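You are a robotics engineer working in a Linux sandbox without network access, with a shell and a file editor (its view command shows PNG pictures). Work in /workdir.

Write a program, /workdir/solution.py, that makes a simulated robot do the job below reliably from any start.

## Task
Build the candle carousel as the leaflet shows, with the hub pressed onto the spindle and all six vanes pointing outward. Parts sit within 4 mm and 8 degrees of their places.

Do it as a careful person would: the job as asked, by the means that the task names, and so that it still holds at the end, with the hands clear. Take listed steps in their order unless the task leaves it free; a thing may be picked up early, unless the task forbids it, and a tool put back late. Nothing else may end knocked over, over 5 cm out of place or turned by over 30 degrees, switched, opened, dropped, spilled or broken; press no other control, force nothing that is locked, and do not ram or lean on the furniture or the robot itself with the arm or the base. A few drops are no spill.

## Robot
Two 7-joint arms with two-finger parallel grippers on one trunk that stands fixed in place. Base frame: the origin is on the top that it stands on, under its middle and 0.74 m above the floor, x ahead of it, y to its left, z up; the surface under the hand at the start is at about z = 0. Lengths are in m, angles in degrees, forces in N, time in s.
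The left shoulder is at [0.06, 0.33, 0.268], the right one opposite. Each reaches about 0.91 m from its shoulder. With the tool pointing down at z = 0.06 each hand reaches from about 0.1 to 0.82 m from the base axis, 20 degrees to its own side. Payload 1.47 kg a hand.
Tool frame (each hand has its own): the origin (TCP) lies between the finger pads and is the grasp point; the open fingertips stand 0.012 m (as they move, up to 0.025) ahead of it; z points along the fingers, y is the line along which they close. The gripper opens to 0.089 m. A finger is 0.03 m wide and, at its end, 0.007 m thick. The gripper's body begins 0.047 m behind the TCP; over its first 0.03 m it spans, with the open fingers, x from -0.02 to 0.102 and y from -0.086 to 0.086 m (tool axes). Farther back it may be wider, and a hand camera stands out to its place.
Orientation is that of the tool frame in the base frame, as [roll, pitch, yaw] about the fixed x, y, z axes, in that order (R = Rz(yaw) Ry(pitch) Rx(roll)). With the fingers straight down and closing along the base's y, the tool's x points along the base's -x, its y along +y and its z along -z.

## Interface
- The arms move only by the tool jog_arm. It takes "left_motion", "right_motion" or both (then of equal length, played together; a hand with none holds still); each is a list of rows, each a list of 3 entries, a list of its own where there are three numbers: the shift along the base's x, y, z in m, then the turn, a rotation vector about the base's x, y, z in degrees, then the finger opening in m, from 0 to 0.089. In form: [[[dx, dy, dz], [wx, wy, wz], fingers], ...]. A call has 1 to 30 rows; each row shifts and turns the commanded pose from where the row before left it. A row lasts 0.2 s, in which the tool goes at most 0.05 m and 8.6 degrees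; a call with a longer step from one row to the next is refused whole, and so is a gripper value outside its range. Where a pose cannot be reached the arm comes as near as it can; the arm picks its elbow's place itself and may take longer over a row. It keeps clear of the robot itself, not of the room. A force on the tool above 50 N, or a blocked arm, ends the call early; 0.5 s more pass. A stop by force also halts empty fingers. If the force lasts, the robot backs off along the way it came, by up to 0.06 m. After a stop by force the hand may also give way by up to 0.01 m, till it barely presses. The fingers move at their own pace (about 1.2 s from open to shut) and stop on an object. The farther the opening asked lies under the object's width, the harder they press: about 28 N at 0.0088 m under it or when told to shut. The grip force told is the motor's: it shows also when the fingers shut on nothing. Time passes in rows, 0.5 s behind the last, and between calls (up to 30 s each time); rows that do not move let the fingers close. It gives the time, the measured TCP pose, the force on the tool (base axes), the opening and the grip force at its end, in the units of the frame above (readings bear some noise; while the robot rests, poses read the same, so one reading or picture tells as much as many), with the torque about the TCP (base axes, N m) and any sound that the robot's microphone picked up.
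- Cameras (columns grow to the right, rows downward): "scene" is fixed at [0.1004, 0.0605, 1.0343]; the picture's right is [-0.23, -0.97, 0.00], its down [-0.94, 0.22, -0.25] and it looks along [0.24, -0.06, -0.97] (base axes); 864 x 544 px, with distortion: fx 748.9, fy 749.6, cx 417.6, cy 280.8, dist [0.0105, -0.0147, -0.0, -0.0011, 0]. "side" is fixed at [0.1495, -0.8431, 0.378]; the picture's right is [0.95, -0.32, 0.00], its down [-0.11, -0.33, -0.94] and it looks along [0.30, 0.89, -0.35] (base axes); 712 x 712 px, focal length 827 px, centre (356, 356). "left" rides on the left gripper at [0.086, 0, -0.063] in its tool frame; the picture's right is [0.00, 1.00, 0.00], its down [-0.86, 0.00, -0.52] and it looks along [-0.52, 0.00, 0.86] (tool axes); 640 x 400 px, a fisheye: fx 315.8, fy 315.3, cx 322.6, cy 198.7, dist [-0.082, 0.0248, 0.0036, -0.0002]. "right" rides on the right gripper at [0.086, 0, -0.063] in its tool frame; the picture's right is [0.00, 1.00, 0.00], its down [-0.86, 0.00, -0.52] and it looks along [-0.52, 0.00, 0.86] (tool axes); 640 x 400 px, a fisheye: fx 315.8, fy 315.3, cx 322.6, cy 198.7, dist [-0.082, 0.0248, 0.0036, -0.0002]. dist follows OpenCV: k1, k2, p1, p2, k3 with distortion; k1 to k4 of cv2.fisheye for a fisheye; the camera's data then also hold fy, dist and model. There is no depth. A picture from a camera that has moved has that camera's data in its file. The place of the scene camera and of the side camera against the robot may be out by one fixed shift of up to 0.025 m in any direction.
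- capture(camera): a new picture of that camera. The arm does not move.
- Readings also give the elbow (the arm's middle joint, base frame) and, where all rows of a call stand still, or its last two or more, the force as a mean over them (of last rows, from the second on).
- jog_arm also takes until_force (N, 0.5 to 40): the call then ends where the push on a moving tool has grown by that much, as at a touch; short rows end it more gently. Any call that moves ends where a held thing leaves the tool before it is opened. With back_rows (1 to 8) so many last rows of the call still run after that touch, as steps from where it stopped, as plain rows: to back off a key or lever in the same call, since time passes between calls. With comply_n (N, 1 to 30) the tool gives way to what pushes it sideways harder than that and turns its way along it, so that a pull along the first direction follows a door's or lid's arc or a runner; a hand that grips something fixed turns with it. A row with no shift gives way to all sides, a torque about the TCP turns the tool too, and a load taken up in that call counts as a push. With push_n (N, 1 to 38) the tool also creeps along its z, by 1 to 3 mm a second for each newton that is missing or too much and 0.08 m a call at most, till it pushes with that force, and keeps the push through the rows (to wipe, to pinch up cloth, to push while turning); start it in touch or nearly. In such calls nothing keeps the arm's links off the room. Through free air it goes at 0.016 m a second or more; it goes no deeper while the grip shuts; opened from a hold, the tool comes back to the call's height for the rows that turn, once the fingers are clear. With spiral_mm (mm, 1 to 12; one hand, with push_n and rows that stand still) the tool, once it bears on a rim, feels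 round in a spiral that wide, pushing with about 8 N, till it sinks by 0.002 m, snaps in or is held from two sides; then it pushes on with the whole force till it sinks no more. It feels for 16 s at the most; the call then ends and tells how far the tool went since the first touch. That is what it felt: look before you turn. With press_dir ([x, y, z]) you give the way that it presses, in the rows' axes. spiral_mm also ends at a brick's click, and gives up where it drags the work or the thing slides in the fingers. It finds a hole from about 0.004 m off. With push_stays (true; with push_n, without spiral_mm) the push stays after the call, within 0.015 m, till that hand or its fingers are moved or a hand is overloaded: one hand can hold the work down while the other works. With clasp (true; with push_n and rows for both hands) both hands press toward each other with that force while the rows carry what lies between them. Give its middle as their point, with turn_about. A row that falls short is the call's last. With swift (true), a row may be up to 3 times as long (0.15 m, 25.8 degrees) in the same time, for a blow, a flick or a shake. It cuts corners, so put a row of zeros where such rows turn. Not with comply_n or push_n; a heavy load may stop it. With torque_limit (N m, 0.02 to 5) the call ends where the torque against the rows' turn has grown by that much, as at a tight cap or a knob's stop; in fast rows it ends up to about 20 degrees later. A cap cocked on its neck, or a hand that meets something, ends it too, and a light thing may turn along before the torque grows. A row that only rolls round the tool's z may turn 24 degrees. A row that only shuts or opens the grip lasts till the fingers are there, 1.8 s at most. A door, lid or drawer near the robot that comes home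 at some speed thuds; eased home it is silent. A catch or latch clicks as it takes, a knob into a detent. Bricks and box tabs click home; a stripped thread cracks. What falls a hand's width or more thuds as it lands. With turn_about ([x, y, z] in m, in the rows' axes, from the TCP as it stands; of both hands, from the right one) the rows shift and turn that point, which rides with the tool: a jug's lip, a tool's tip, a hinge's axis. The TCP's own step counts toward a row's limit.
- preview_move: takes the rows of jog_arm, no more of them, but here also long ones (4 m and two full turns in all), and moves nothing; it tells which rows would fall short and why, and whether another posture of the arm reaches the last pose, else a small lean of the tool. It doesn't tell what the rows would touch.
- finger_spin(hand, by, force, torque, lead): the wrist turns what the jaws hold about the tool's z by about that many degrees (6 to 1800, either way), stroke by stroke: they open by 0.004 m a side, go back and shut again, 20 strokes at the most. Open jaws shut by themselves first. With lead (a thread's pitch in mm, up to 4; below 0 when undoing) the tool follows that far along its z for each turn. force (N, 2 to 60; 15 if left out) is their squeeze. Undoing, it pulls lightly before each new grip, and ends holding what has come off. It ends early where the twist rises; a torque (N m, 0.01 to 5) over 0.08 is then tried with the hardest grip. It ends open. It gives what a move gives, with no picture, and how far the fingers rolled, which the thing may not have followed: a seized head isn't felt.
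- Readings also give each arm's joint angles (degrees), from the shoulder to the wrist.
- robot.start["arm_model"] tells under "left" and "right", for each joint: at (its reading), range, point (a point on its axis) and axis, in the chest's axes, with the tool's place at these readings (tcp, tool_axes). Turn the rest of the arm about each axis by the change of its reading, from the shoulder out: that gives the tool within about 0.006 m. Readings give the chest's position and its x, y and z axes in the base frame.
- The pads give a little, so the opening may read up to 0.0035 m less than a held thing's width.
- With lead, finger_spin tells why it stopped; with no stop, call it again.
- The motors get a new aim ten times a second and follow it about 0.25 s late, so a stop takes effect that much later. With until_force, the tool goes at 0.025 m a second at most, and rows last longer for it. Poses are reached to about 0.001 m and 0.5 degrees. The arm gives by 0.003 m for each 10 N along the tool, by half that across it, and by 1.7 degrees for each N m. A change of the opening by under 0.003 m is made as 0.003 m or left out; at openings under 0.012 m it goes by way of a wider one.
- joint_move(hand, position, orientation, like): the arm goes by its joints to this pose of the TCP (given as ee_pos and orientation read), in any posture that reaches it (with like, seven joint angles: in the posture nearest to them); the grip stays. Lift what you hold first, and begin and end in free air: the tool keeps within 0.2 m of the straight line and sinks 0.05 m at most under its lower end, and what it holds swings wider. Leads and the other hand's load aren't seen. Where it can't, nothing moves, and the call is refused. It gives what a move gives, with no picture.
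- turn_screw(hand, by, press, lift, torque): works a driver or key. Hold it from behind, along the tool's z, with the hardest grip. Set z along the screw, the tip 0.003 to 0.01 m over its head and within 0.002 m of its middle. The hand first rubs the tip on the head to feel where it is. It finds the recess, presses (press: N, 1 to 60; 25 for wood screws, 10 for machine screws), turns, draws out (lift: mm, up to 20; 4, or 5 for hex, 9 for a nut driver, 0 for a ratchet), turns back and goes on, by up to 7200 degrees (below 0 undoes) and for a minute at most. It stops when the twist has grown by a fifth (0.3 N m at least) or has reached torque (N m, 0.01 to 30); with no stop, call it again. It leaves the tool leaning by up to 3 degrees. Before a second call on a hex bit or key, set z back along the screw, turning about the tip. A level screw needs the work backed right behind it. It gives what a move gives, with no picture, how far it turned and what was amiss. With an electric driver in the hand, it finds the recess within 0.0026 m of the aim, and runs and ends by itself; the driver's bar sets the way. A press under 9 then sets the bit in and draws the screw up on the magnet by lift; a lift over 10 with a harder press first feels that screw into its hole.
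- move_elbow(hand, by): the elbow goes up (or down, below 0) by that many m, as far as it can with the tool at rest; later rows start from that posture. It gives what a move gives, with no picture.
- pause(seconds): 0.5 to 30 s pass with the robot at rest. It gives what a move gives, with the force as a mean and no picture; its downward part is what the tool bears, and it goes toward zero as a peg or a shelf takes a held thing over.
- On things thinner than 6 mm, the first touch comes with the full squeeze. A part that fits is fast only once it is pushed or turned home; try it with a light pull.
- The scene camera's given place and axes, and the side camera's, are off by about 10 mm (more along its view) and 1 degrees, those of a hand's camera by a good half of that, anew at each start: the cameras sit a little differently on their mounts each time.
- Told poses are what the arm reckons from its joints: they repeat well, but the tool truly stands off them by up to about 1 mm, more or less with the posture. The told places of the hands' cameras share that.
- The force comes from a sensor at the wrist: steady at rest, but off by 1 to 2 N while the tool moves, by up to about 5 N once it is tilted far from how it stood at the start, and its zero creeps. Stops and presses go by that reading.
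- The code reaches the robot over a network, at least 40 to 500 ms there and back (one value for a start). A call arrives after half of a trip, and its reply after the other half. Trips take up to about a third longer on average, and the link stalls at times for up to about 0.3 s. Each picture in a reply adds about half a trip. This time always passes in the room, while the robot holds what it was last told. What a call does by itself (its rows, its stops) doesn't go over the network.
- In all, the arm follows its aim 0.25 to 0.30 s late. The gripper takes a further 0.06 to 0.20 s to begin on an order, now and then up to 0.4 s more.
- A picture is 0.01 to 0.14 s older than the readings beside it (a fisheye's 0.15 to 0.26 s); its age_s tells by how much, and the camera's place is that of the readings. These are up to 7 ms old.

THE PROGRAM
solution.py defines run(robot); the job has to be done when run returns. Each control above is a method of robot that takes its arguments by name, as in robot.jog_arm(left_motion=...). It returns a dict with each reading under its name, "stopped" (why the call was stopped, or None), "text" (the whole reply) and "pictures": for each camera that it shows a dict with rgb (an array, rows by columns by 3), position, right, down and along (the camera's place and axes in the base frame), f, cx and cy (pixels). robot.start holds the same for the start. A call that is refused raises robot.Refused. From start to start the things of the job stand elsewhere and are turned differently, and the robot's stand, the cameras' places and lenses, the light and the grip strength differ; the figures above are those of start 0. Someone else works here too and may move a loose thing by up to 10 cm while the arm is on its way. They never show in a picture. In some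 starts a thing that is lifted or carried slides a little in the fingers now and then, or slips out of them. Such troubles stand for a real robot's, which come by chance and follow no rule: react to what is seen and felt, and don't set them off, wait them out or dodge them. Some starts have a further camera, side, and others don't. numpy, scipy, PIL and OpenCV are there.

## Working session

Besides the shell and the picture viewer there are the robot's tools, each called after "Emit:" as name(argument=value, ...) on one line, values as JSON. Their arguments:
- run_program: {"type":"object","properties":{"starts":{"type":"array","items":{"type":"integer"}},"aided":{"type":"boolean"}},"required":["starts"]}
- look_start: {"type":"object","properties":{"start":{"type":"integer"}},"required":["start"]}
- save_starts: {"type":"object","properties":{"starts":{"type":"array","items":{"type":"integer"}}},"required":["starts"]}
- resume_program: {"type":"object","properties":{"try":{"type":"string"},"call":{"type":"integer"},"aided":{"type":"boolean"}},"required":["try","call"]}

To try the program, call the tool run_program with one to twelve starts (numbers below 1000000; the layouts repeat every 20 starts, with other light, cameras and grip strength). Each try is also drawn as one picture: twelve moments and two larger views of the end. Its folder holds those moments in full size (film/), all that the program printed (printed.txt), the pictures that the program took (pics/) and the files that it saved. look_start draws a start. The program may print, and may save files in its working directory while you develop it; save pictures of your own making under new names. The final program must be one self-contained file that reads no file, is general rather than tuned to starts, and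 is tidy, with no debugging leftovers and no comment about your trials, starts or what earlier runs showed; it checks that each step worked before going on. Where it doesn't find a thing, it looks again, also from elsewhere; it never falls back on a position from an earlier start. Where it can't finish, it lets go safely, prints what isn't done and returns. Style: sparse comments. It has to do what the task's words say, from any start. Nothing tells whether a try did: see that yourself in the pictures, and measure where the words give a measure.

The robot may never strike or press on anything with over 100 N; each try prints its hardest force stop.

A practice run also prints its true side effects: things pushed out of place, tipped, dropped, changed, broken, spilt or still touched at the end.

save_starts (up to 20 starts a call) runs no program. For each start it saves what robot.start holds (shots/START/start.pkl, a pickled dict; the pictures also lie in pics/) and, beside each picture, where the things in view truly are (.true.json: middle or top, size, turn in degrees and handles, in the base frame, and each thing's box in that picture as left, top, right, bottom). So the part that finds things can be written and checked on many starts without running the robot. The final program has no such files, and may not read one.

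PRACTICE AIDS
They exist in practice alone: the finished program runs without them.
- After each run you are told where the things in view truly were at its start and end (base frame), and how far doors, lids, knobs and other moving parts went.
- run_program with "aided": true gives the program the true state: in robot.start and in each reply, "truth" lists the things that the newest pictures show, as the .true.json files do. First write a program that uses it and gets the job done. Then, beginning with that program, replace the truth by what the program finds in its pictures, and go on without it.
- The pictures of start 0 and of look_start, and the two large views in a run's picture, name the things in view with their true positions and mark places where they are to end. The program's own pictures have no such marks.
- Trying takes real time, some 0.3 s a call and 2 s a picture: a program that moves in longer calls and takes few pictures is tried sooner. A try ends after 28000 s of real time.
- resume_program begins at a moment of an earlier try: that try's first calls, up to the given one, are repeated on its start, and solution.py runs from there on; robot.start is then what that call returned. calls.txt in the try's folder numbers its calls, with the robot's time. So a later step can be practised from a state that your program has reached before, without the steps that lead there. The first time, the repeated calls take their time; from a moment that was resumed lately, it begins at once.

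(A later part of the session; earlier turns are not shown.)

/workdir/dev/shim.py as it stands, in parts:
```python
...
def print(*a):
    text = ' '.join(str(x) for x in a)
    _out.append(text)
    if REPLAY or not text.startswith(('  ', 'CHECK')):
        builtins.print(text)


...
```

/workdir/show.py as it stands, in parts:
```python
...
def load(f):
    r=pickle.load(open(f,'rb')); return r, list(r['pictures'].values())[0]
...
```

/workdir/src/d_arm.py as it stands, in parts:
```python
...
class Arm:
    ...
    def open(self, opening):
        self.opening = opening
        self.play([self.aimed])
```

```bash
cd /workdir && ls dev runs && cat tr.sh ov.py dev/kit.py dev/t10.py dev/t11.py dev/replay.py dev/plan.py dev/slides.py
```

```text
dev:
core.py
core_v0.py
cover.py
dv.py
exp1.py
fits
geo1.py
geo2.py
geo3.py
geo4.py
geo5.py
geo6.py
geo7.py
kit.py
left0.npy
left0_cam.npy
left0_tool.npy
lib0.py
mkshots.py
plan.py
replay.py
right0.npy
right0_cam.npy
right0_tool.npy
shim.py
slides.py
survey.pkl
t1.py
t10.py
t11.py
t2.py
t3.py
t4.py
t5.py
t6.py
t7.py
t8.py
t9.py

runs:
002_start0
003_start0
004_start0
005_start0
006_start1
006_start13
006_start17
006_start18
006_start3
006_start6
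007_start0
008_start0
009_start0
010_start0
011_start0
012_start0
013_start101
013_start102
013_start103
013_start104
013_start105
013_start106
013_start107
013_start108
013_start109
013_start110
#!/bin/bash
# tr.sh run [pattern]: compact trace
grep -v capture /workdir/runs/$1/trace.txt | sed -E 's/ q\[[^]]*\]//; s/ +/ /g; s/until_force/uf/; s/stopped in row ([0-9]+) \([a-z]+ hand\): the force on the tool changed.*/FELT row \1/; s/\[ /[/g' | grep -E "${2:-.}" | cut -c1-${W:-200}
import sys,glob,cv2,numpy as np
from PIL import Image
run=sys.argv[1]; H=int(sys.argv[2]); fs=[f for p in sys.argv[3:] for f in sorted(glob.glob(f'/workdir/runs/{run}/fits/{p}*.jpg' if run!='.' else f'/workdir/dev/fits/{p}*.jpg'))]
rows=[[]]; w=0
for f in fs:
    im=cv2.imread(f); k=H/im.shape[0]; k=min(k,1500/im.shape[1]); im=cv2.resize(im,None,fx=k,fy=k,interpolation=cv2.INTER_AREA); im=np.pad(im,((0,max(0,H-im.shape[0])),(0,3),(0,0)))[:H]
    cv2.putText(im,f.split('/')[-1][:-4],(3,14),0,0.5,(255,255,255),1)
    if w+im.shape[1]>1510 and rows[-1]: rows.append([]); w=0
    rows[-1].append(im); w+=im.shape[1]
rows=[np.hstack(r) for r in rows]; W=max(r.shape[1] for r in rows)
cv2.imwrite('/workdir/v/s.png',np.vstack([np.pad(r,((0,3),(0,W-r.shape[1]),(0,0))) for r in rows]))
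import sys, pickle, os, glob, cv2, numpy as np
sys.path.insert(0,'/workdir'); sys.path.insert(0,'/workdir/dev')
from replay import *
np.set_printoptions(precision=2, suppress=True, linewidth=200)
class Run:
    def __init__(s, g, run, first=0):
        s.g=g; s.run=run; s.first=first; s.log=pickle.load(open(f'/workdir/runs/{run}/log.pkl','rb'))
        st=sorted(glob.glob(f'/workdir/runs/{run}/state_*.pkl'))
        s.fix=dict(zip(('left','right'),[a['fix'] for a in pickle.load(open(st[0],'rb'))[1]]))
    def reply(s,n): return s.log[n-s.first][2]
    def shot(s,n):
        name,kw,r=s.log[n-s.first]; side=kw['camera']; k=n-s.first
        while side+'_finger_gap' not in s.log[k][2]: k-=1
        sh=s.g['Shot'](unpack(r)['pictures'][side], s.log[k][2][side+'_finger_gap']*1000); sh.correct(s.fix[side]); sh.raw=unpack(r)['pictures'][side]['rgb']; return sh
    def truth(s,n,name=None):
        return [t for t in s.reply(n).get('truth') or [] if name in (None,t['name'])]
def crop(shot, pts, k=6, pad=25):
    at=shot.project(pts); lo=np.clip(at.min(0)-pad,0,None).astype(int); hi=np.minimum(at.max(0)+pad,[640,400]).astype(int)
    im=cv2.resize(shot.raw[lo[1]:hi[1],lo[0]:hi[0]],None,fx=k,fy=k,interpolation=cv2.INTER_CUBIC).copy()
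    return im, lambda p: (shot.project(p)-lo+0.5)*k-0.5
def save(ims,name='s'):
    h=max(i.shape[0] for i in ims)
    cv2.imwrite(f'/workdir/v/{name}.png',np.hstack([np.pad(i,((0,h-i.shape[0]),(0,4),(0,0))) for i in ims])[...,::-1])
from kit import *
g=env(True); globals().update({k:v for k,v in g.items() if k not in('print','__name__')})
def swivel(r,side):
    S=np.array([0.06,0.33*(1 if side=='left' else -1),0.268]); Rm=Rotation.from_euler('xyz',r[side+'_orientation'],degrees=True).as_matrix()
    W=np.array(r[side+'_ee_pos'])-0.247*Rm[:,2]-S; E=np.array(r[side+'_elbow'])-S; w=unit(W); up=unit(Z-w*w[2]); left=np.cross(up,w)
    return np.degrees(np.arctan2(E@left,E@up)), heading(W), np.linalg.norm(W)
L=pickle.load(open(f'/workdir/runs/{sys.argv[1]}/log.pkl','rb'))
for side in sys.argv[2:]:
    last=None; out=[]
    for n,(name,kw,r) in enumerate(L):
        if side+'_elbow' in r:
            q=np.array(r[side+'_joint angles'])
            if last is None or np.abs(q-last)[:3].max()>14:
                s,b,d=swivel(r,side); out.append(f'{n}:sw{s:.0f} b{b:.0f} r{d:.2f} q{q[0]:.0f},{q[1]:.0f},{q[2]:.0f}'); last=q
    print(side,' | '.join(out))
from kit import *
g=env(True); globals().update({k:v for k,v in g.items() if k not in('print','__name__')})
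for run in sys.argv[1:]:
    L=pickle.load(open(f'/workdir/runs/{run}/log.pkl','rb')); out={'left':[],'right':[]}
    for n,(name,kw,r) in enumerate(L):
        if 'left_ee_pos' in r: last=r
        if name=='capture' and kw['camera'] in out:
            s=kw['camera']; p=r['pictures'][s]
            rd=frame(last[s+'_ee_pos'],Rotation.from_euler('xyz',last[s+'_orientation'],degrees=True).as_matrix())
            told=frame(p['position'],Rotation.from_matrix(np.column_stack([p['right'],p['down'],p['along']])).as_matrix())
            T=told@inverse(MOUNT); out[s].append(np.r_[offset(rd,T),offset(frame(),inverse(rd)@T)])
    for s,o in out.items():
        o=np.array(o); print(run[-3:],s[0],'world',o[:,:3].mean(0).round(1),o[:,:3].std(0).round(1),'tool',o[:,6:].mean(0).round(1),o[:,6:].std(0).round(1))
"""Offline helpers: env() gives the program's globals, Replay feeds recorded replies."""
import sys, pickle, os, cv2, numpy as np
sys.path.insert(0,'/workdir')
from build import source
def env(quiet=False, **flags):
    g={'__name__':'sol'}; exec(compile(source(REPLAY=True, **flags),'solution_dev.py','exec'),g)
    if quiet: g['print']=lambda *a: None; g['dbg']=lambda *a: None
    return g
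def unpack(r):
    r=dict(r); r['pictures']={k:dict(v,rgb=cv2.imdecode(v['rgb'],1)) for k,v in r['pictures'].items()}; return r
class End(BaseException): pass
class Replay:
    class Refused(Exception): pass
    def __init__(s, run, first=0):
        s.log=pickle.load(open(f'/workdir/runs/{run}/log.pkl','rb')); s.n=first; s.start=unpack(s.log[first][2])
    def __getattr__(s,name):
        def call(**kw):
            s.n+=1
            if s.n>=len(s.log) or s.log[s.n][0]!=name: raise End(f'call {s.n}: {name} vs {s.log[s.n][0] if s.n<len(s.log) else None}')
            return unpack(s.log[s.n][2])
        return call
"""Dry run of the plan on true layouts: costs, clearances and strains."""
from kit import *
import json
g=env(True); globals().update({k:v for k,v in g.items() if k not in('print','__name__')})
def layout(n):
    class R: start=pickle.load(open(f'/workdir/shots/{n}/start.pkl','rb'))
    job=Job(R); ts=json.load(open(glob.glob(f'/workdir/shots/{n}/pics/*scene.true.json')[0]))
    ts=ts if isinstance(ts,list) else ts['things']
    t=lambda name:[x for x in ts if x['name']==name][0]
    for K in (Base,Bridge,Hub):
        x=t(NAMES[K.name]); job.things.append(Thing(K,frame([*x['centre'][:2],0])@spin(x['yaw'])))
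    for K,ps in ((Pillar,[(.44,.335),(.44,.385)]),(Taper,[(.44,y) for y in (.154,.196,.238,.28)]),(Spindle,[(.295,.35)]),(Vane,[(x,y) for x in (.273,.335,.397) for y in (-.1605,-.3025)])):
        for p in ps: job.things.append(Thing(K,frame([*p,0])@spin(-90)@K.rests[0]))
    for a in job.arms: a.reading=a.aim=a.home
    return job
if __name__=='__main__':
  for n in map(int,sys.argv[1:]):
    job=layout(n); job.lay_out(); out=[]
    while job.due():
        cost,thing,seat,arm,h,turned=job.choose(job.due()); ob=job.obstacles(thing); ob2=job.obstacles(thing,seat.support) if seat.kind is Vane else ob; bx=hand_boxes(seat.kind.opening)
        A=thing.pose@h; B=seat.support.pose@seat.place@turned@h
        c=[min(clearance(raised(T,z),bx,o) for z in np.arange(0,.25,.01))/MM for T,o in ((A,ob),(B,ob2))]
        out.append(f"{seat.kind.name[0]}{arm.side[0].upper()}{np.linalg.norm(split(A)[0]):.0f}:{c[0]:.0f}/{c[1]:.0f}"+(f"!{max(arm.strain(A),arm.strain(B)):.1f}" if max(arm.strain(A),arm.strain(B))>0.7 else ''))
        thing.support,seat.thing=seat.support,thing; thing.local=seat.place@turned
        for a in job.arms: a.reading=a.aim=B if a is arm else a.home
    print(n,' '.join(out))
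"""Slides in the fingers and moves of loose things, from the truth in aided logs."""
from kit import *
from scipy.spatial.transform import Rotation
for run in sys.argv[1:]:
    L=pickle.load(open(f'/workdir/runs/{run}/log.pkl','rb')); last={}; out=[]; carries=0; prev=None
    for n,(name,kw,r) in enumerate(L):
        if 'left_ee_pos' not in r or not r.get('truth'): continue
        for s in ('left','right'):
            if r[s+'_grasp_force']>3 and r[s+'_finger_gap']>0.002:
                R=Rotation.from_euler('xyz',r[s+'_orientation'],degrees=True).as_matrix(); p=np.array(r[s+'_ee_pos'])
                c={18:'pillar',14:'beeswax taper',5:'tree spindle',22:'top bridge',56:'vane hub',10:'vane'}
                w=min(c,key=lambda k:abs(k-r[s+'_finger_gap']*1000-0.3))
                t=min((t for t in r['truth'] if t['name']==c[w]),key=lambda t:np.linalg.norm(p-t['centre']),default=None)
                if t is None: continue
                v=R.T@(t['centre']-p)*1000
                if s in last and np.linalg.norm(v-last[s][0])>2.2 and np.linalg.norm(v)<110: out.append(f"#{n} {c[w].split()[-1]} {np.round(v-last[s][0])} tilt {last[s][1]}>{t['tilt']}{' uf' if 'until_force' in kw else ''}")
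                carries+=s not in last
                last[s]=v,t['tilt']
            else: last.pop(s,None)
        now={t['name']:t for t in r['truth'] if t['name'] in('vane hub','top bridge','carousel base')}
        if prev and not last:
            for k,t in now.items():
                if k in prev and t['centre'][2]<0.03 and np.linalg.norm(np.subtract(t['centre'],prev[k]['centre']))>0.004: out.append(f"#{n} MOVED {k} {np.round(np.subtract(t['centre'],prev[k]['centre'])*1000)}")
        prev=dict(prev or {},**now)
        if 'left the tool' in (r['stopped'] or ''): out.append(f'#{n} SLIP {r.get("heard")}')
    print(run,carries,'carries',' | '.join(out[:8]))
```

```bash
cd /workdir && W=200 ./tr.sh runs/013_start102 | sed -n 1,140p
```

```text
grep: /workdir/runs/runs/013_start102/trace.txt: No such file or directory
```

```bash
cd /workdir && W=190 ./tr.sh 013_start102 | sed -n 1,110p; python3 - <<'E'
import pickle
L=pickle.load(open('/workdir/runs/013_start102/log.pkl','rb'))
print(L[0][2]['arm_model'])
print(L[0][2].keys())
E
```

```text
 #1 t2 jog l 3r p[436.2 155.3 359.6] o[-179.9 0. -179.9] F[-0.1 0.1 -0.1] gap 88.8/0 e0.57 
 #2 t3 jog r 2r p[356.8 -160.1 360.2] o[-179.9 0. -179.8] F[0.1 0. -0.1] gap 88.8/0 e0.55 
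 #3 t8 jog l 18r p[390. 480.2 359.9] o[-179.9 -0.1 -50. ] F[0.1 -0.1 0. ] gap 88.8/0 e0.55 
 #4 t15 jog r 30r p[308.8 -43.1 336.7] o[177.8 -5.8 -56.3] F[0.2 0.2 0. ] gap 88.8/0 e0.56 
 #5 t17 jog r 4r p[304.4 -31.1 333.2] o[179.8 -6.9 -80.1] F[0.2 0. 0.4] gap 88.8/0 e0.56 
 #7 t20 jog r 10r p[349.5 -211.9 327.4] o[-179.7 0. -9.9] F[0.3 0.1 0.1] gap 88.8/0 e0.54 
 #9 t25 jog r 13r p[345.8 -212.6 322.9] o[-180. 2.6 80.3] F[0.2 0. 0.3] gap 88.8/0 e0.54 
 #11 t29 jog r 10r p[291.8 -208.5 325.9] o[179.7 0. 144.9] F[0.3 0.2 0. ] gap 88.8/0 e0.49 
 fingers: score 1.00 n 60 x [6.25 3.08 -2.03 -0.04 -0.18 -0.7 0. 0. 0. ] 
 #13 t35 jog r 8r p[359.9 -6.6 158.9] o[-179.9 8.1 160. ] F[-0.1 -0.1 0.3] gap 88.8/0 e0.56 
 #15 t40 jog r 15r p[357.6 -33.8 158. ] o[-179.8 -10.1 50. ] F[0. 0. 0.] gap 44.8/0 e0.56 
 #17 t45 jog r 15r p[384. -25. 161.2] o[-179.8 8.2 -60. ] F[0.1 0. 0.1] gap 24.0/0 e0.56 
 calibration: score 0.87 n 1221 x [5.51 3.31 -2.63 0.21 0.07 -0.89 -0.91 0.21 -0.33 -0.05 0.04 0.25 0.22 -0.03 -0.1 ] 0.7482802867889404
 #19 t48 jog r 6r p[384.4 -25. 360.7] o[-180. 8.4 -60. ] F[0.1 0.2 0.1] gap 88.8/0 e0.57 
 #20 t52 jog r 15r p[389.7 -478.7 360.8] o[-179.7 -0.2 50. ] F[-0.2 0.4 0.3] gap 88.8/0 e0.44 
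 #21 t57 jog l 18r p[305.6 28.9 333.2] o[179.9 -7. 80.2] F[0. -0.1 0.1] gap 88.8/0 e0.53 
 #23 t61 jog l 10r p[349.1 212.6 325.6] o[-179.9 -0.1 10.2] F[0. 0. 0.1] gap 88.8/0 e0.54 
 #25 t65 jog l 13r p[344.9 212.9 322.2] o[179.8 3.2 -80.2] F[0. -0.1 0.1] gap 88.8/0 e0.54 
 #27 t69 jog l 10r p[291.4 209.9 326.4] o[-180. 0.1 -145.2] F[-0.1 0. -0.2] gap 88.8/0 e0.52 
 fingers: score 0.92 n 55 x [-1.31 1.42 -4.84 -0.06 0.01 -0.05 0. 0. 0. ] 
 #29 t75 jog l 8r p[362.1 -18.4 160. ] o[-180. 7.8 -160.2] F[0. 0. 0.2] gap 88.8/0 e0.56 
 #31 t80 jog l 15r p[359.5 9.2 158.3] o[179.9 -9.6 -49.8] F[-0.2 0. -0.1] gap 44.8/0 e0.57 
 #33 t85 jog l 15r p[386.9 0.6 160.2] o[179.9 8. 60.2] F[0. 0. 0.1] gap 24.0/0 e0.56 
 calibration: score 0.90 n 1268 x [-1.25 1.25 -4.72 -0.16 0.03 -0. 0.28 0.24 0.1 0.02 -0.02 -0.02 -0.11 0.03 0.12] 0.7703664898872375
 #35 t88 jog l 6r p[386.4 0.3 359.9] o[179.7 8. 60.1] F[0.1 0. -0.4] gap 88.4/0 e0.56 
 base 1.59 0.84 [377.35 -10.73 -1.49] yaw 84.0 lean [-0.02 -0.07]
 spindle 1.47 0.78 [295.46 350.18 4. ] yaw 0.0 lean [0.37 0.14]
 vane 1.94 0.96 [397.23 -303.03 28.55] yaw -89.8 lean [2.01 -0.95]
 vane 1.94 0.94 [396.01 -161.54 28.75] yaw -89.7 lean [2.59 -1. ]
 vane 1.92 0.92 [272.86 -162.46 28.27] yaw -90.0 lean [2.32 -1.51]
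 vane 1.89 0.90 [334.56 -162.16 28.28] yaw -89.9 lean [2.64 -1.39]
 vane 1.88 0.91 [335.38 -303.73 28.26] yaw -89.7 lean [2.29 -0.91]
 vane 1.84 0.89 [273.66 -303.79 28.91] yaw -89.8 lean [2.3 -0.74]
 hub 1.77 0.93 [205.2 144.12 -0.47] yaw 18.3 lean [-0.03 0.04]
 bridge 1.75 0.96 [274.1 231.27 -0.66] yaw 9.1 lean [-0.01 -0.01]
 taper 1.51 0.77 [440.16 153.96 4.35] yaw 0.0 lean [0.27 0.18]
 taper 1.51 0.80 [440.82 194.99 3.94] yaw 0.0 lean [-0.23 -0.23]
 taper 1.45 0.77 [441.25 237.51 3.94] yaw 0.0 lean [-0.02 -0.13]
 taper 1.44 0.74 [440.83 279.27 3.99] yaw 0.0 lean [-0.19 -0.06]
 pillar 1.26 0.75 [441.13 334.44 4.56] yaw -0.0 lean [0.09 -0.2 ]
 pillar 1.10 0.65 [440.87 384.37 4.63] yaw -0.0 lean [0.08 -0.09]
CHECKPOINT 36
 plan pillar left cost 0.11 [440.59 334.18 161.56] yaw -120.0 lean [0.09 -0.2 ] [370.65 -72.32 162.53] yaw -171.0 lean [-0.02 -0.07]
 #37 t112 jog l 24r p[441.7 336. 216.8] o[-179.9 0.3 -119.9] F[-0.1 -0.1 -0.1] gap 38.0/0 e0.56 
 pillar: score 0.70 n 60 x [-0.39 0.22 -0.06 0.02 -0.07 0. ] [440.74 334.66 4.94] yaw -0.0 lean [0.02 -0.07] TRUE[0.6 -0.4 -0.6] yaw -90.0 tilt 0
 #39 t114 jog l 2r p[440.4 335.3 201.7] o[-179.9 0.3 -119.9] F[0. 0. 0.1] gap 38.0/0 e0.56 
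 #40 t117 jog l 9r {'uf': 8} p[440.5 335.2 161.4] o[-179.8 -0.1 -119.9] F[0.2 -0.2 0.1] gap 38.0/0 e0.56 
 pillar: score 0.90 n 77 x [0.05 0.07 -0.38 -0.05 -0.18 0. ] [440.79 334.73 4.62] yaw 0.0 lean [-0.05 -0.18] TRUE[0.5 -0.2 -0.9] yaw -90.0 tilt 0
 #42 t119 jog l 1r p[440.6 335.2 161.5] o[-179.7 -0.1 -119.9] F[0. -0.1 0.1] gap 17.6/28 e0.56 
 #43 t121 jog l 4r p[440.9 335.3 191.9] o[-179.7 -0.1 -119.9] F[0. -0.1 -0.1] gap 17.6/28 e0.56 
 #44 t125 jog l 15r p[370.1 -71.9 266.1] o[179.8 -0.3 -171.2] F[0. 0. -0.2] gap 17.6/28 e0.55 
 held pillar: score 0.76 n 55 x [-0.07 -0.02 0.13 -0.18 0.14 -0. ] TRUE[1.2 -0.8 -0.1] yaw -141.0 tilt 0
 slid pillar: score 0.78 n 56 x [-1.17 0. 1.05 -0.18 0.43 0. ] TRUE[1.9 -0.6 -1. ] yaw -141.0 tilt 0
 base: score 0.95 n 261 x [0.84 0.36 -0.34 -0.04 0.01 -0.19] [378.19 -10.38 -0.34] yaw 83.8 lean [-0.04 0.01] TRUE[1.2 -0.4 -0.3] yaw -96.0 tilt 0
 #46 t129 jog l 6r p[371.2 -71.8 196.3] o[-179.9 0. -171.1] F[0.4 -0.3 -0.2] gap 17.6/28 e0.55 
 held pillar: score 0.82 n 59 x [-0.05 -0.01 0.09 -0.14 0.13 -0. ] TRUE[1.4 -0.5 0.4] yaw -141.0 tilt 0
 slid pillar: score 0.82 n 59 x [-0.43 -0.01 0.39 -0.15 0.24 -0. ] TRUE[1.6 -0.4 0.1] yaw -141.0 tilt 0
 base: score 0.91 n 240 x [0.12 0.24 -0.01 -0.04 -0.01 -0.01] [378.32 -10.14 -0.01] yaw 83.8 lean [-0.04 -0.01] TRUE[1.3 -0.1 -0. ] yaw -96.0 tilt 0
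 #48 t131 jog l 2r p[371.8 -70.5 184. ] o[-180. -0.1 -171.1] F[0.2 0.1 0. ] gap 17.6/28 e0.55 
 #49 t133 jog l 2r p[371.6 -70.7 180.5] o[-180. -0.1 -171.1] F[0.1 -0.1 -0.2] gap 17.6/28 e0.55 
 #50 t137 jog l 15r {'uf': 10} p[372. -71.9 163.6] o[179.9 -0.2 -171.1] F[-1.3 2. 8.4] gap 17.6/28 e0.55 
 inserted pillar 0 0 [0.45 -0.79 0.14 0.12 0.1 0.07] [-1.3 2. 8.4] TRUE[0.9 -0.4 -0.3] yaw -141.0 tilt 1
 #51 t139 jog l 1r p[371.7 -71.6 163.5] o[179.9 -0.1 -171.1] F[0.1 0. 0. ] gap 37.6/0 e0.55 
 #52 t141 jog l 5r p[371.3 -71. 213.1] o[180. -0.1 -171.1] F[0.3 0. -0.2] gap 37.6/0 e0.55 
 pillar: score 0.79 n 68 x [-0.11 0.29 -0.92 -0.19 0.06 -0. ] [371.67 -71.94 6.11] yaw -51.2 lean [-0.23 0.05] TRUE[0.7 -0.6 -1.4] yaw -141.0 tilt 0
 result pillar [0.08 -0.17 -0.91 -0.19 0.06 0.07]
CHECKPOINT 54
 plan pillar left cost 0.00 [440.63 384.15 161.63] yaw -60.0 lean [0.08 -0.09] [385.01 51.6 163.95] yaw -111.2 lean [-0.04 -0.01]
 #55 t148 jog l 19r p[439.4 385.7 216.7] o[179.9 0. -60.3] F[0.4 0. 0. ] gap 37.6/0 e0.56 
 pillar: score 0.78 n 67 x [0.01 0.33 -0. -0.06 -0.05 0. ] [440.88 384.7 5. ] yaw 0.0 lean [-0.06 -0.05] TRUE[0.8 -0.2 -0.5] yaw -90.0 tilt 0
 #57 t150 jog l 2r p[440.3 385.7 201. ] o[179.9 0. -60.3] F[0.2 0.1 0. ] gap 37.6/0 e0.56 
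 #58 t153 jog l 8r {'uf': 8} p[439.7 385.6 161.3] o[-179.9 0.4 -59.8] F[0.1 0. 0.2] gap 37.6/0 e0.56 
 pillar: score 0.90 n 77 x [-0.29 0.14 -0.28 0.01 -0.1 0. ] [440.59 384.84 4.72] yaw -0.0 lean [0.01 -0.1 ] TRUE[0.4 -0.2 -0.8] yaw -90.0 tilt 0
 #60 t156 jog l 1r p[439.8 385.4 161.6] o[-179.9 0.3 -59.8] F[0.1 -0.2 0.1] gap 18.0/28 e0.56 
 #61 t158 jog l 4r p[440.3 385.5 191.4] o[-179.8 0.3 -59.8] F[0.1 0.2 -0.2] gap 18.0/28 e0.56 
 #62 t163 jog l 22r p[384.1 52. 206.1] o[180. 0.3 -111.4] F[0.2 0.1 -0.1] gap 18.0/28 e0.57 
 held pillar: score 0.85 n 61 x [0.01 -0.01 -0.17 0.08 0.23 -0. ] TRUE[0.6 -0.5 -0.2] yaw -142.0 tilt 0
 slid pillar: score 0.86 n 62 x [0.07 -0.01 -0.24 0.08 0.24 -0. ] TRUE[0.6 -0.5 -0.1] yaw -142.0 tilt 0
 base: score 0.91 n 201 x [0.03 -0.17 -0.19 -0.02 -0. 0.08] [378.35 -10.31 -0.19] yaw 83.9 lean [-0.02 -0. ] TRUE[1.3 -0.3 -0.2] yaw -96.0 tilt 0
 #64 t166 jog l 2r p[384.8 51.9 183.7] o[180. 0.3 -111.3] F[0.3 0.1 -0.1] gap 18.0/28 e0.56 
 #65 t167 jog l 2r p[384.6 51.9 180.3] o[180. 0.3 -111.3] F[0.2 -0.1 -0.1] gap 18.0/28 e0.56 
 #66 t171 jog l 15r {'uf': 10} p[385.2 51.2 163.4] o[-180. 0.4 -111.3] F[-1. 1.8 9.4] gap 17.6/28 e0.56 
 inserted pillar 0 0 [0.69 -0.38 -0.16 -0.13 -0.08 -0.12] [-1. 1.8 9.4] TRUE[0.8 -0.2 -0.9] yaw -142.0 tilt 1
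 #67 t174 jog l 1r p[385.1 51.4 163.4] o[179.9 0.3 -111.3] F[0.2 0.1 0. ] gap 37.6/0 e0.56 
 #68 t176 jog l 5r p[384.6 51.5 212.8] o[179.9 0.3 -111.3] F[0.1 0.3 -0.1] gap 37.6/0 e0.57 
 pillar: score 0.76 n 65 x [-0.68 0.26 0.85 0.08 -0.28 -0. ] [385.2 50.87 7.64] yaw -51.3 lean [0.06 -0.28] TRUE[0.8 -1.2 0.1] yaw -142.0 tilt 0
 result pillar [0.21 -0.47 0.85 0.08 -0.28 -0.12]
CHECKPOINT 70
 plan spindle left cost 0.00 [295.93 348.93 199.99] yaw -30.0 lean [0.37 0.14] [378.34 -10.24 201.81] yaw -81.1 lean [-0.02 -0. ]
 #71 t183 jog l 17r p[295.1 350.4 255.2] o[-179.7 0.7 -29.9] F[0.1 0.2 0.3] gap 29.6/0 e0.48 
 spindle: score 0.92 n 82 x [-0.47 -0.66 -0.4 0.17 0.48 0. ] [294.99 349.52 3.6 ] yaw 0.0 lean [0.17 0.48] TRUE[0.9 -0.8 -0.4] yaw -90.0 tilt 0
 #73 t185 jog l 2r p[296.1 350.2 239.4] o[179.7 0.8 -29.9] F[0.4 0.2 0.1] gap 29.6/0 e0.49 
 #74 t188 jog l 9r {'uf': 8} p[296.2 349.8 198.5] o[179.7 0.8 -29.9] F[0.1 0.1 0. ] gap 29.6/0 e0.49 
 spindle: score 0.87 n 77 x [-0.45 0.56 -0.53 0.26 0.55 0. ] [294.54 350.08 3.47] yaw 0.0 lean [0.26 0.55] TRUE[0.6 -0.4 -0.5] yaw -90.0 tilt 0
 #76 t190 jog l 1r p[296.2 349.7 198.6] o[179.7 0.8 -29.9] F[0.2 0.2 0. ] gap 4.8/26 e0.49 
 #77 t192 jog l 4r p[295.7 349.9 228.7] o[179.7 0.7 -30. ] F[0. 0.1 -0.5] gap 4.8/26 e0.49 
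 #78 t197 jog l 17r p[378.5 -10.3 393.7] o[-180. 0.1 -80.8] F[0.2 0.1 -0.6] gap 4.8/26 e0.56 
 held spindle: score 0.86 n 56 x [0.08 -0. 0.11 0.19 -0.12 -0. ] TRUE[1.1 -0.2 -0.8] yaw -141.0 tilt 1
 slid spindle: score 0.86 n 56 x [0.41 -0.02 -0.03 0.18 -0.22 -0. ] TRUE[1.1 -0.4 -0.6] yaw -141.0 tilt 1
 base: score 0.89 n 150 x [0.18 -0.1 -0.25 0.01 -0.01 -0.11] [378.53 -10.41 -0.25] yaw 83.7 lean [0.01 -0.01] TRUE[1.5 -0.4 -0.3] yaw -96.0 tilt 0
 #80 t201 jog l 10r p[378.4 -10.2 245.2] o[180. 0.1 -81.2] F[-0.1 0. -0.7] gap 4.8/26 e0.56 
 held spindle: score 0.85 n 55 x [0.08 -0.05 0.05 0.13 -0.05 -0. ] TRUE[0.7 -0.9 -0.8] yaw -141.0 tilt 1
 slid spindle: score 0.85 n 55 x [0.27 -0.05 -0.05 0.13 -0.1 -0. ] TRUE[0.7 -1. -0.7] yaw -141.0 tilt 1
 base: score 0.92 n 216 x [-0.18 -0.05 -0.15 -0.04 0.01 0.05] [378.35 -10.46 -0.15] yaw 83.8 lean [-0.04 0.01] TRUE[1.3 -0.4 -0.1] yaw -96.0 tilt 0
 #82 t204 jog l 2r p[377.8 -9.8 232.9] o[180. 0.1 -81.3] F[0.2 0.2 -0.6] gap 4.8/27 e0.56 
 #83 t205 jog l 2r p[378.5 -10. 229.3] o[180. 0.1 -81.3] F[0.2 0.2 -0.4] gap 4.8/26 e0.56 
 #84 t211 jog l 23r {'uf': 10} p[379.1 -11.2 200.8] o[-179.9 -0.1 -81.3] F[-0.6 0.3 9.2] gap 4.8/26 e0.56 
 inserted spindle 0 0 [0.75 -1.62 -0.07 -0.14 -0.33 -0.15] [-0.6 0.3 9.2] TRUE[1.6 -2.2 -0.2] yaw -141.0 tilt 0
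 #85 t213 jog l 1r p[378.9 -11.1 200.7] o[-180. -0.1 -81.3] F[0.2 0.2 0. ] gap 30.0/0 e0.56 
 #86 t215 jog l 5r p[378.4 -9.2 250.2] o[179.9 0. -80.8] F[0. 0.1 -0.1] gap 30.0/0 e0.56 
{'left': {'at': [39.89, -12.77, -13.54, 118.97, -3.05, 73.44, -152.34], 'range': [[-175.0, 175.0], [-116.0, 118.0], [-175.0, 175.0], [-3.0, 181.0], [-175.0, 175.0], [-95.0, 178.0], [-175.0, 175.0]], 'point': [[0.06, 0.33, 0.0], [0.06, 0.33, 0.0], [0.0103, 0.3715, 0.2858], [0.0564, 0.349, 0.2971], [0.369, 0.1907, 0.2739], [0.369, 0.1907, 0.2739], [0.4364, 0.1554, 0.1769]], 'axis': [[0.0, 0.0, -1.0], [0.6413, 0.7673, 0.0], [0.1696, -0.1417, -0.9753], [0.4483, 0.8924, -0.0517], [-0.85, 0.4435, 0.2843], [0.4624, 0.8867, -0.0007], [-0.0003, 0.001, 1.0]], 'slides': [False, False, False, False, False, False, False], 'tcp': [0.4364, 0.1553, 0.0271], 'tool_axes': [[-1.0, -0.002, -0.0003], [-0.002, 1.0, -0.001], [0.0003, -0.001, -1.0]]}, 'right': {'at': [63.7, -29.79, -25.2, 122.28, -12.35, 85.31, -137.68], 'range': [[-175.0, 175.0], [-116.0, 118.0], [-175.0, 175.0], [-3.0, 181.0], [-175.0, 175.0], [-95.0, 178.0], [-175.0, 175.0]], 'point': [[0.06, -0.33, 0.0], [0.06, -0.33, 0.0], [-0.0045, -0.4605, 0.2543], [0.0338, -0.4334, 0.2779], [0.3011, -0.2106, 0.3248], [0.3011, -0.2106, 0.3248], [0.3571, -0.1595, 0.2277]], 'axis': [[0.0, 0.0, 1.0], [-0.8965, 0.4431, 0.0], [-0.2201, -0.4453, 0.8679], [-0.6474, 0.7322, 0.2115], [0.7345, 0.6735, -0.0835], [-0.676, 0.7369, -0.0017], [-0.0002, -0.0024, -1.0]], 'slides': [False, False, False, False, False, False, False], 'tcp': [0.3571, -0.1598, 0.0779], 'tool_axes': [[-1.0, -0.0036, 0.0002], [-0.0036, 1.0, -0.0024], [-0.0002, -0.0024, -1.0]]}}
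dict_keys(['stopped', 'text', 'time', 'left_ee_pos', 'left_orientation', 'left_wrist_force', 'left_ft_torque', 'left_finger_gap', 'left_grasp_force', 'left_joint angles', 'left_elbow', 'right_ee_pos', 'right_orientation', 'right_wrist_force', 'right_ft_torque', 'right_finger_gap', 'right_grasp_force', 'right_joint angles', 'right_elbow', 'chest position', 'chest axes', 'truth', 'pictures', 'arm_model'])
```

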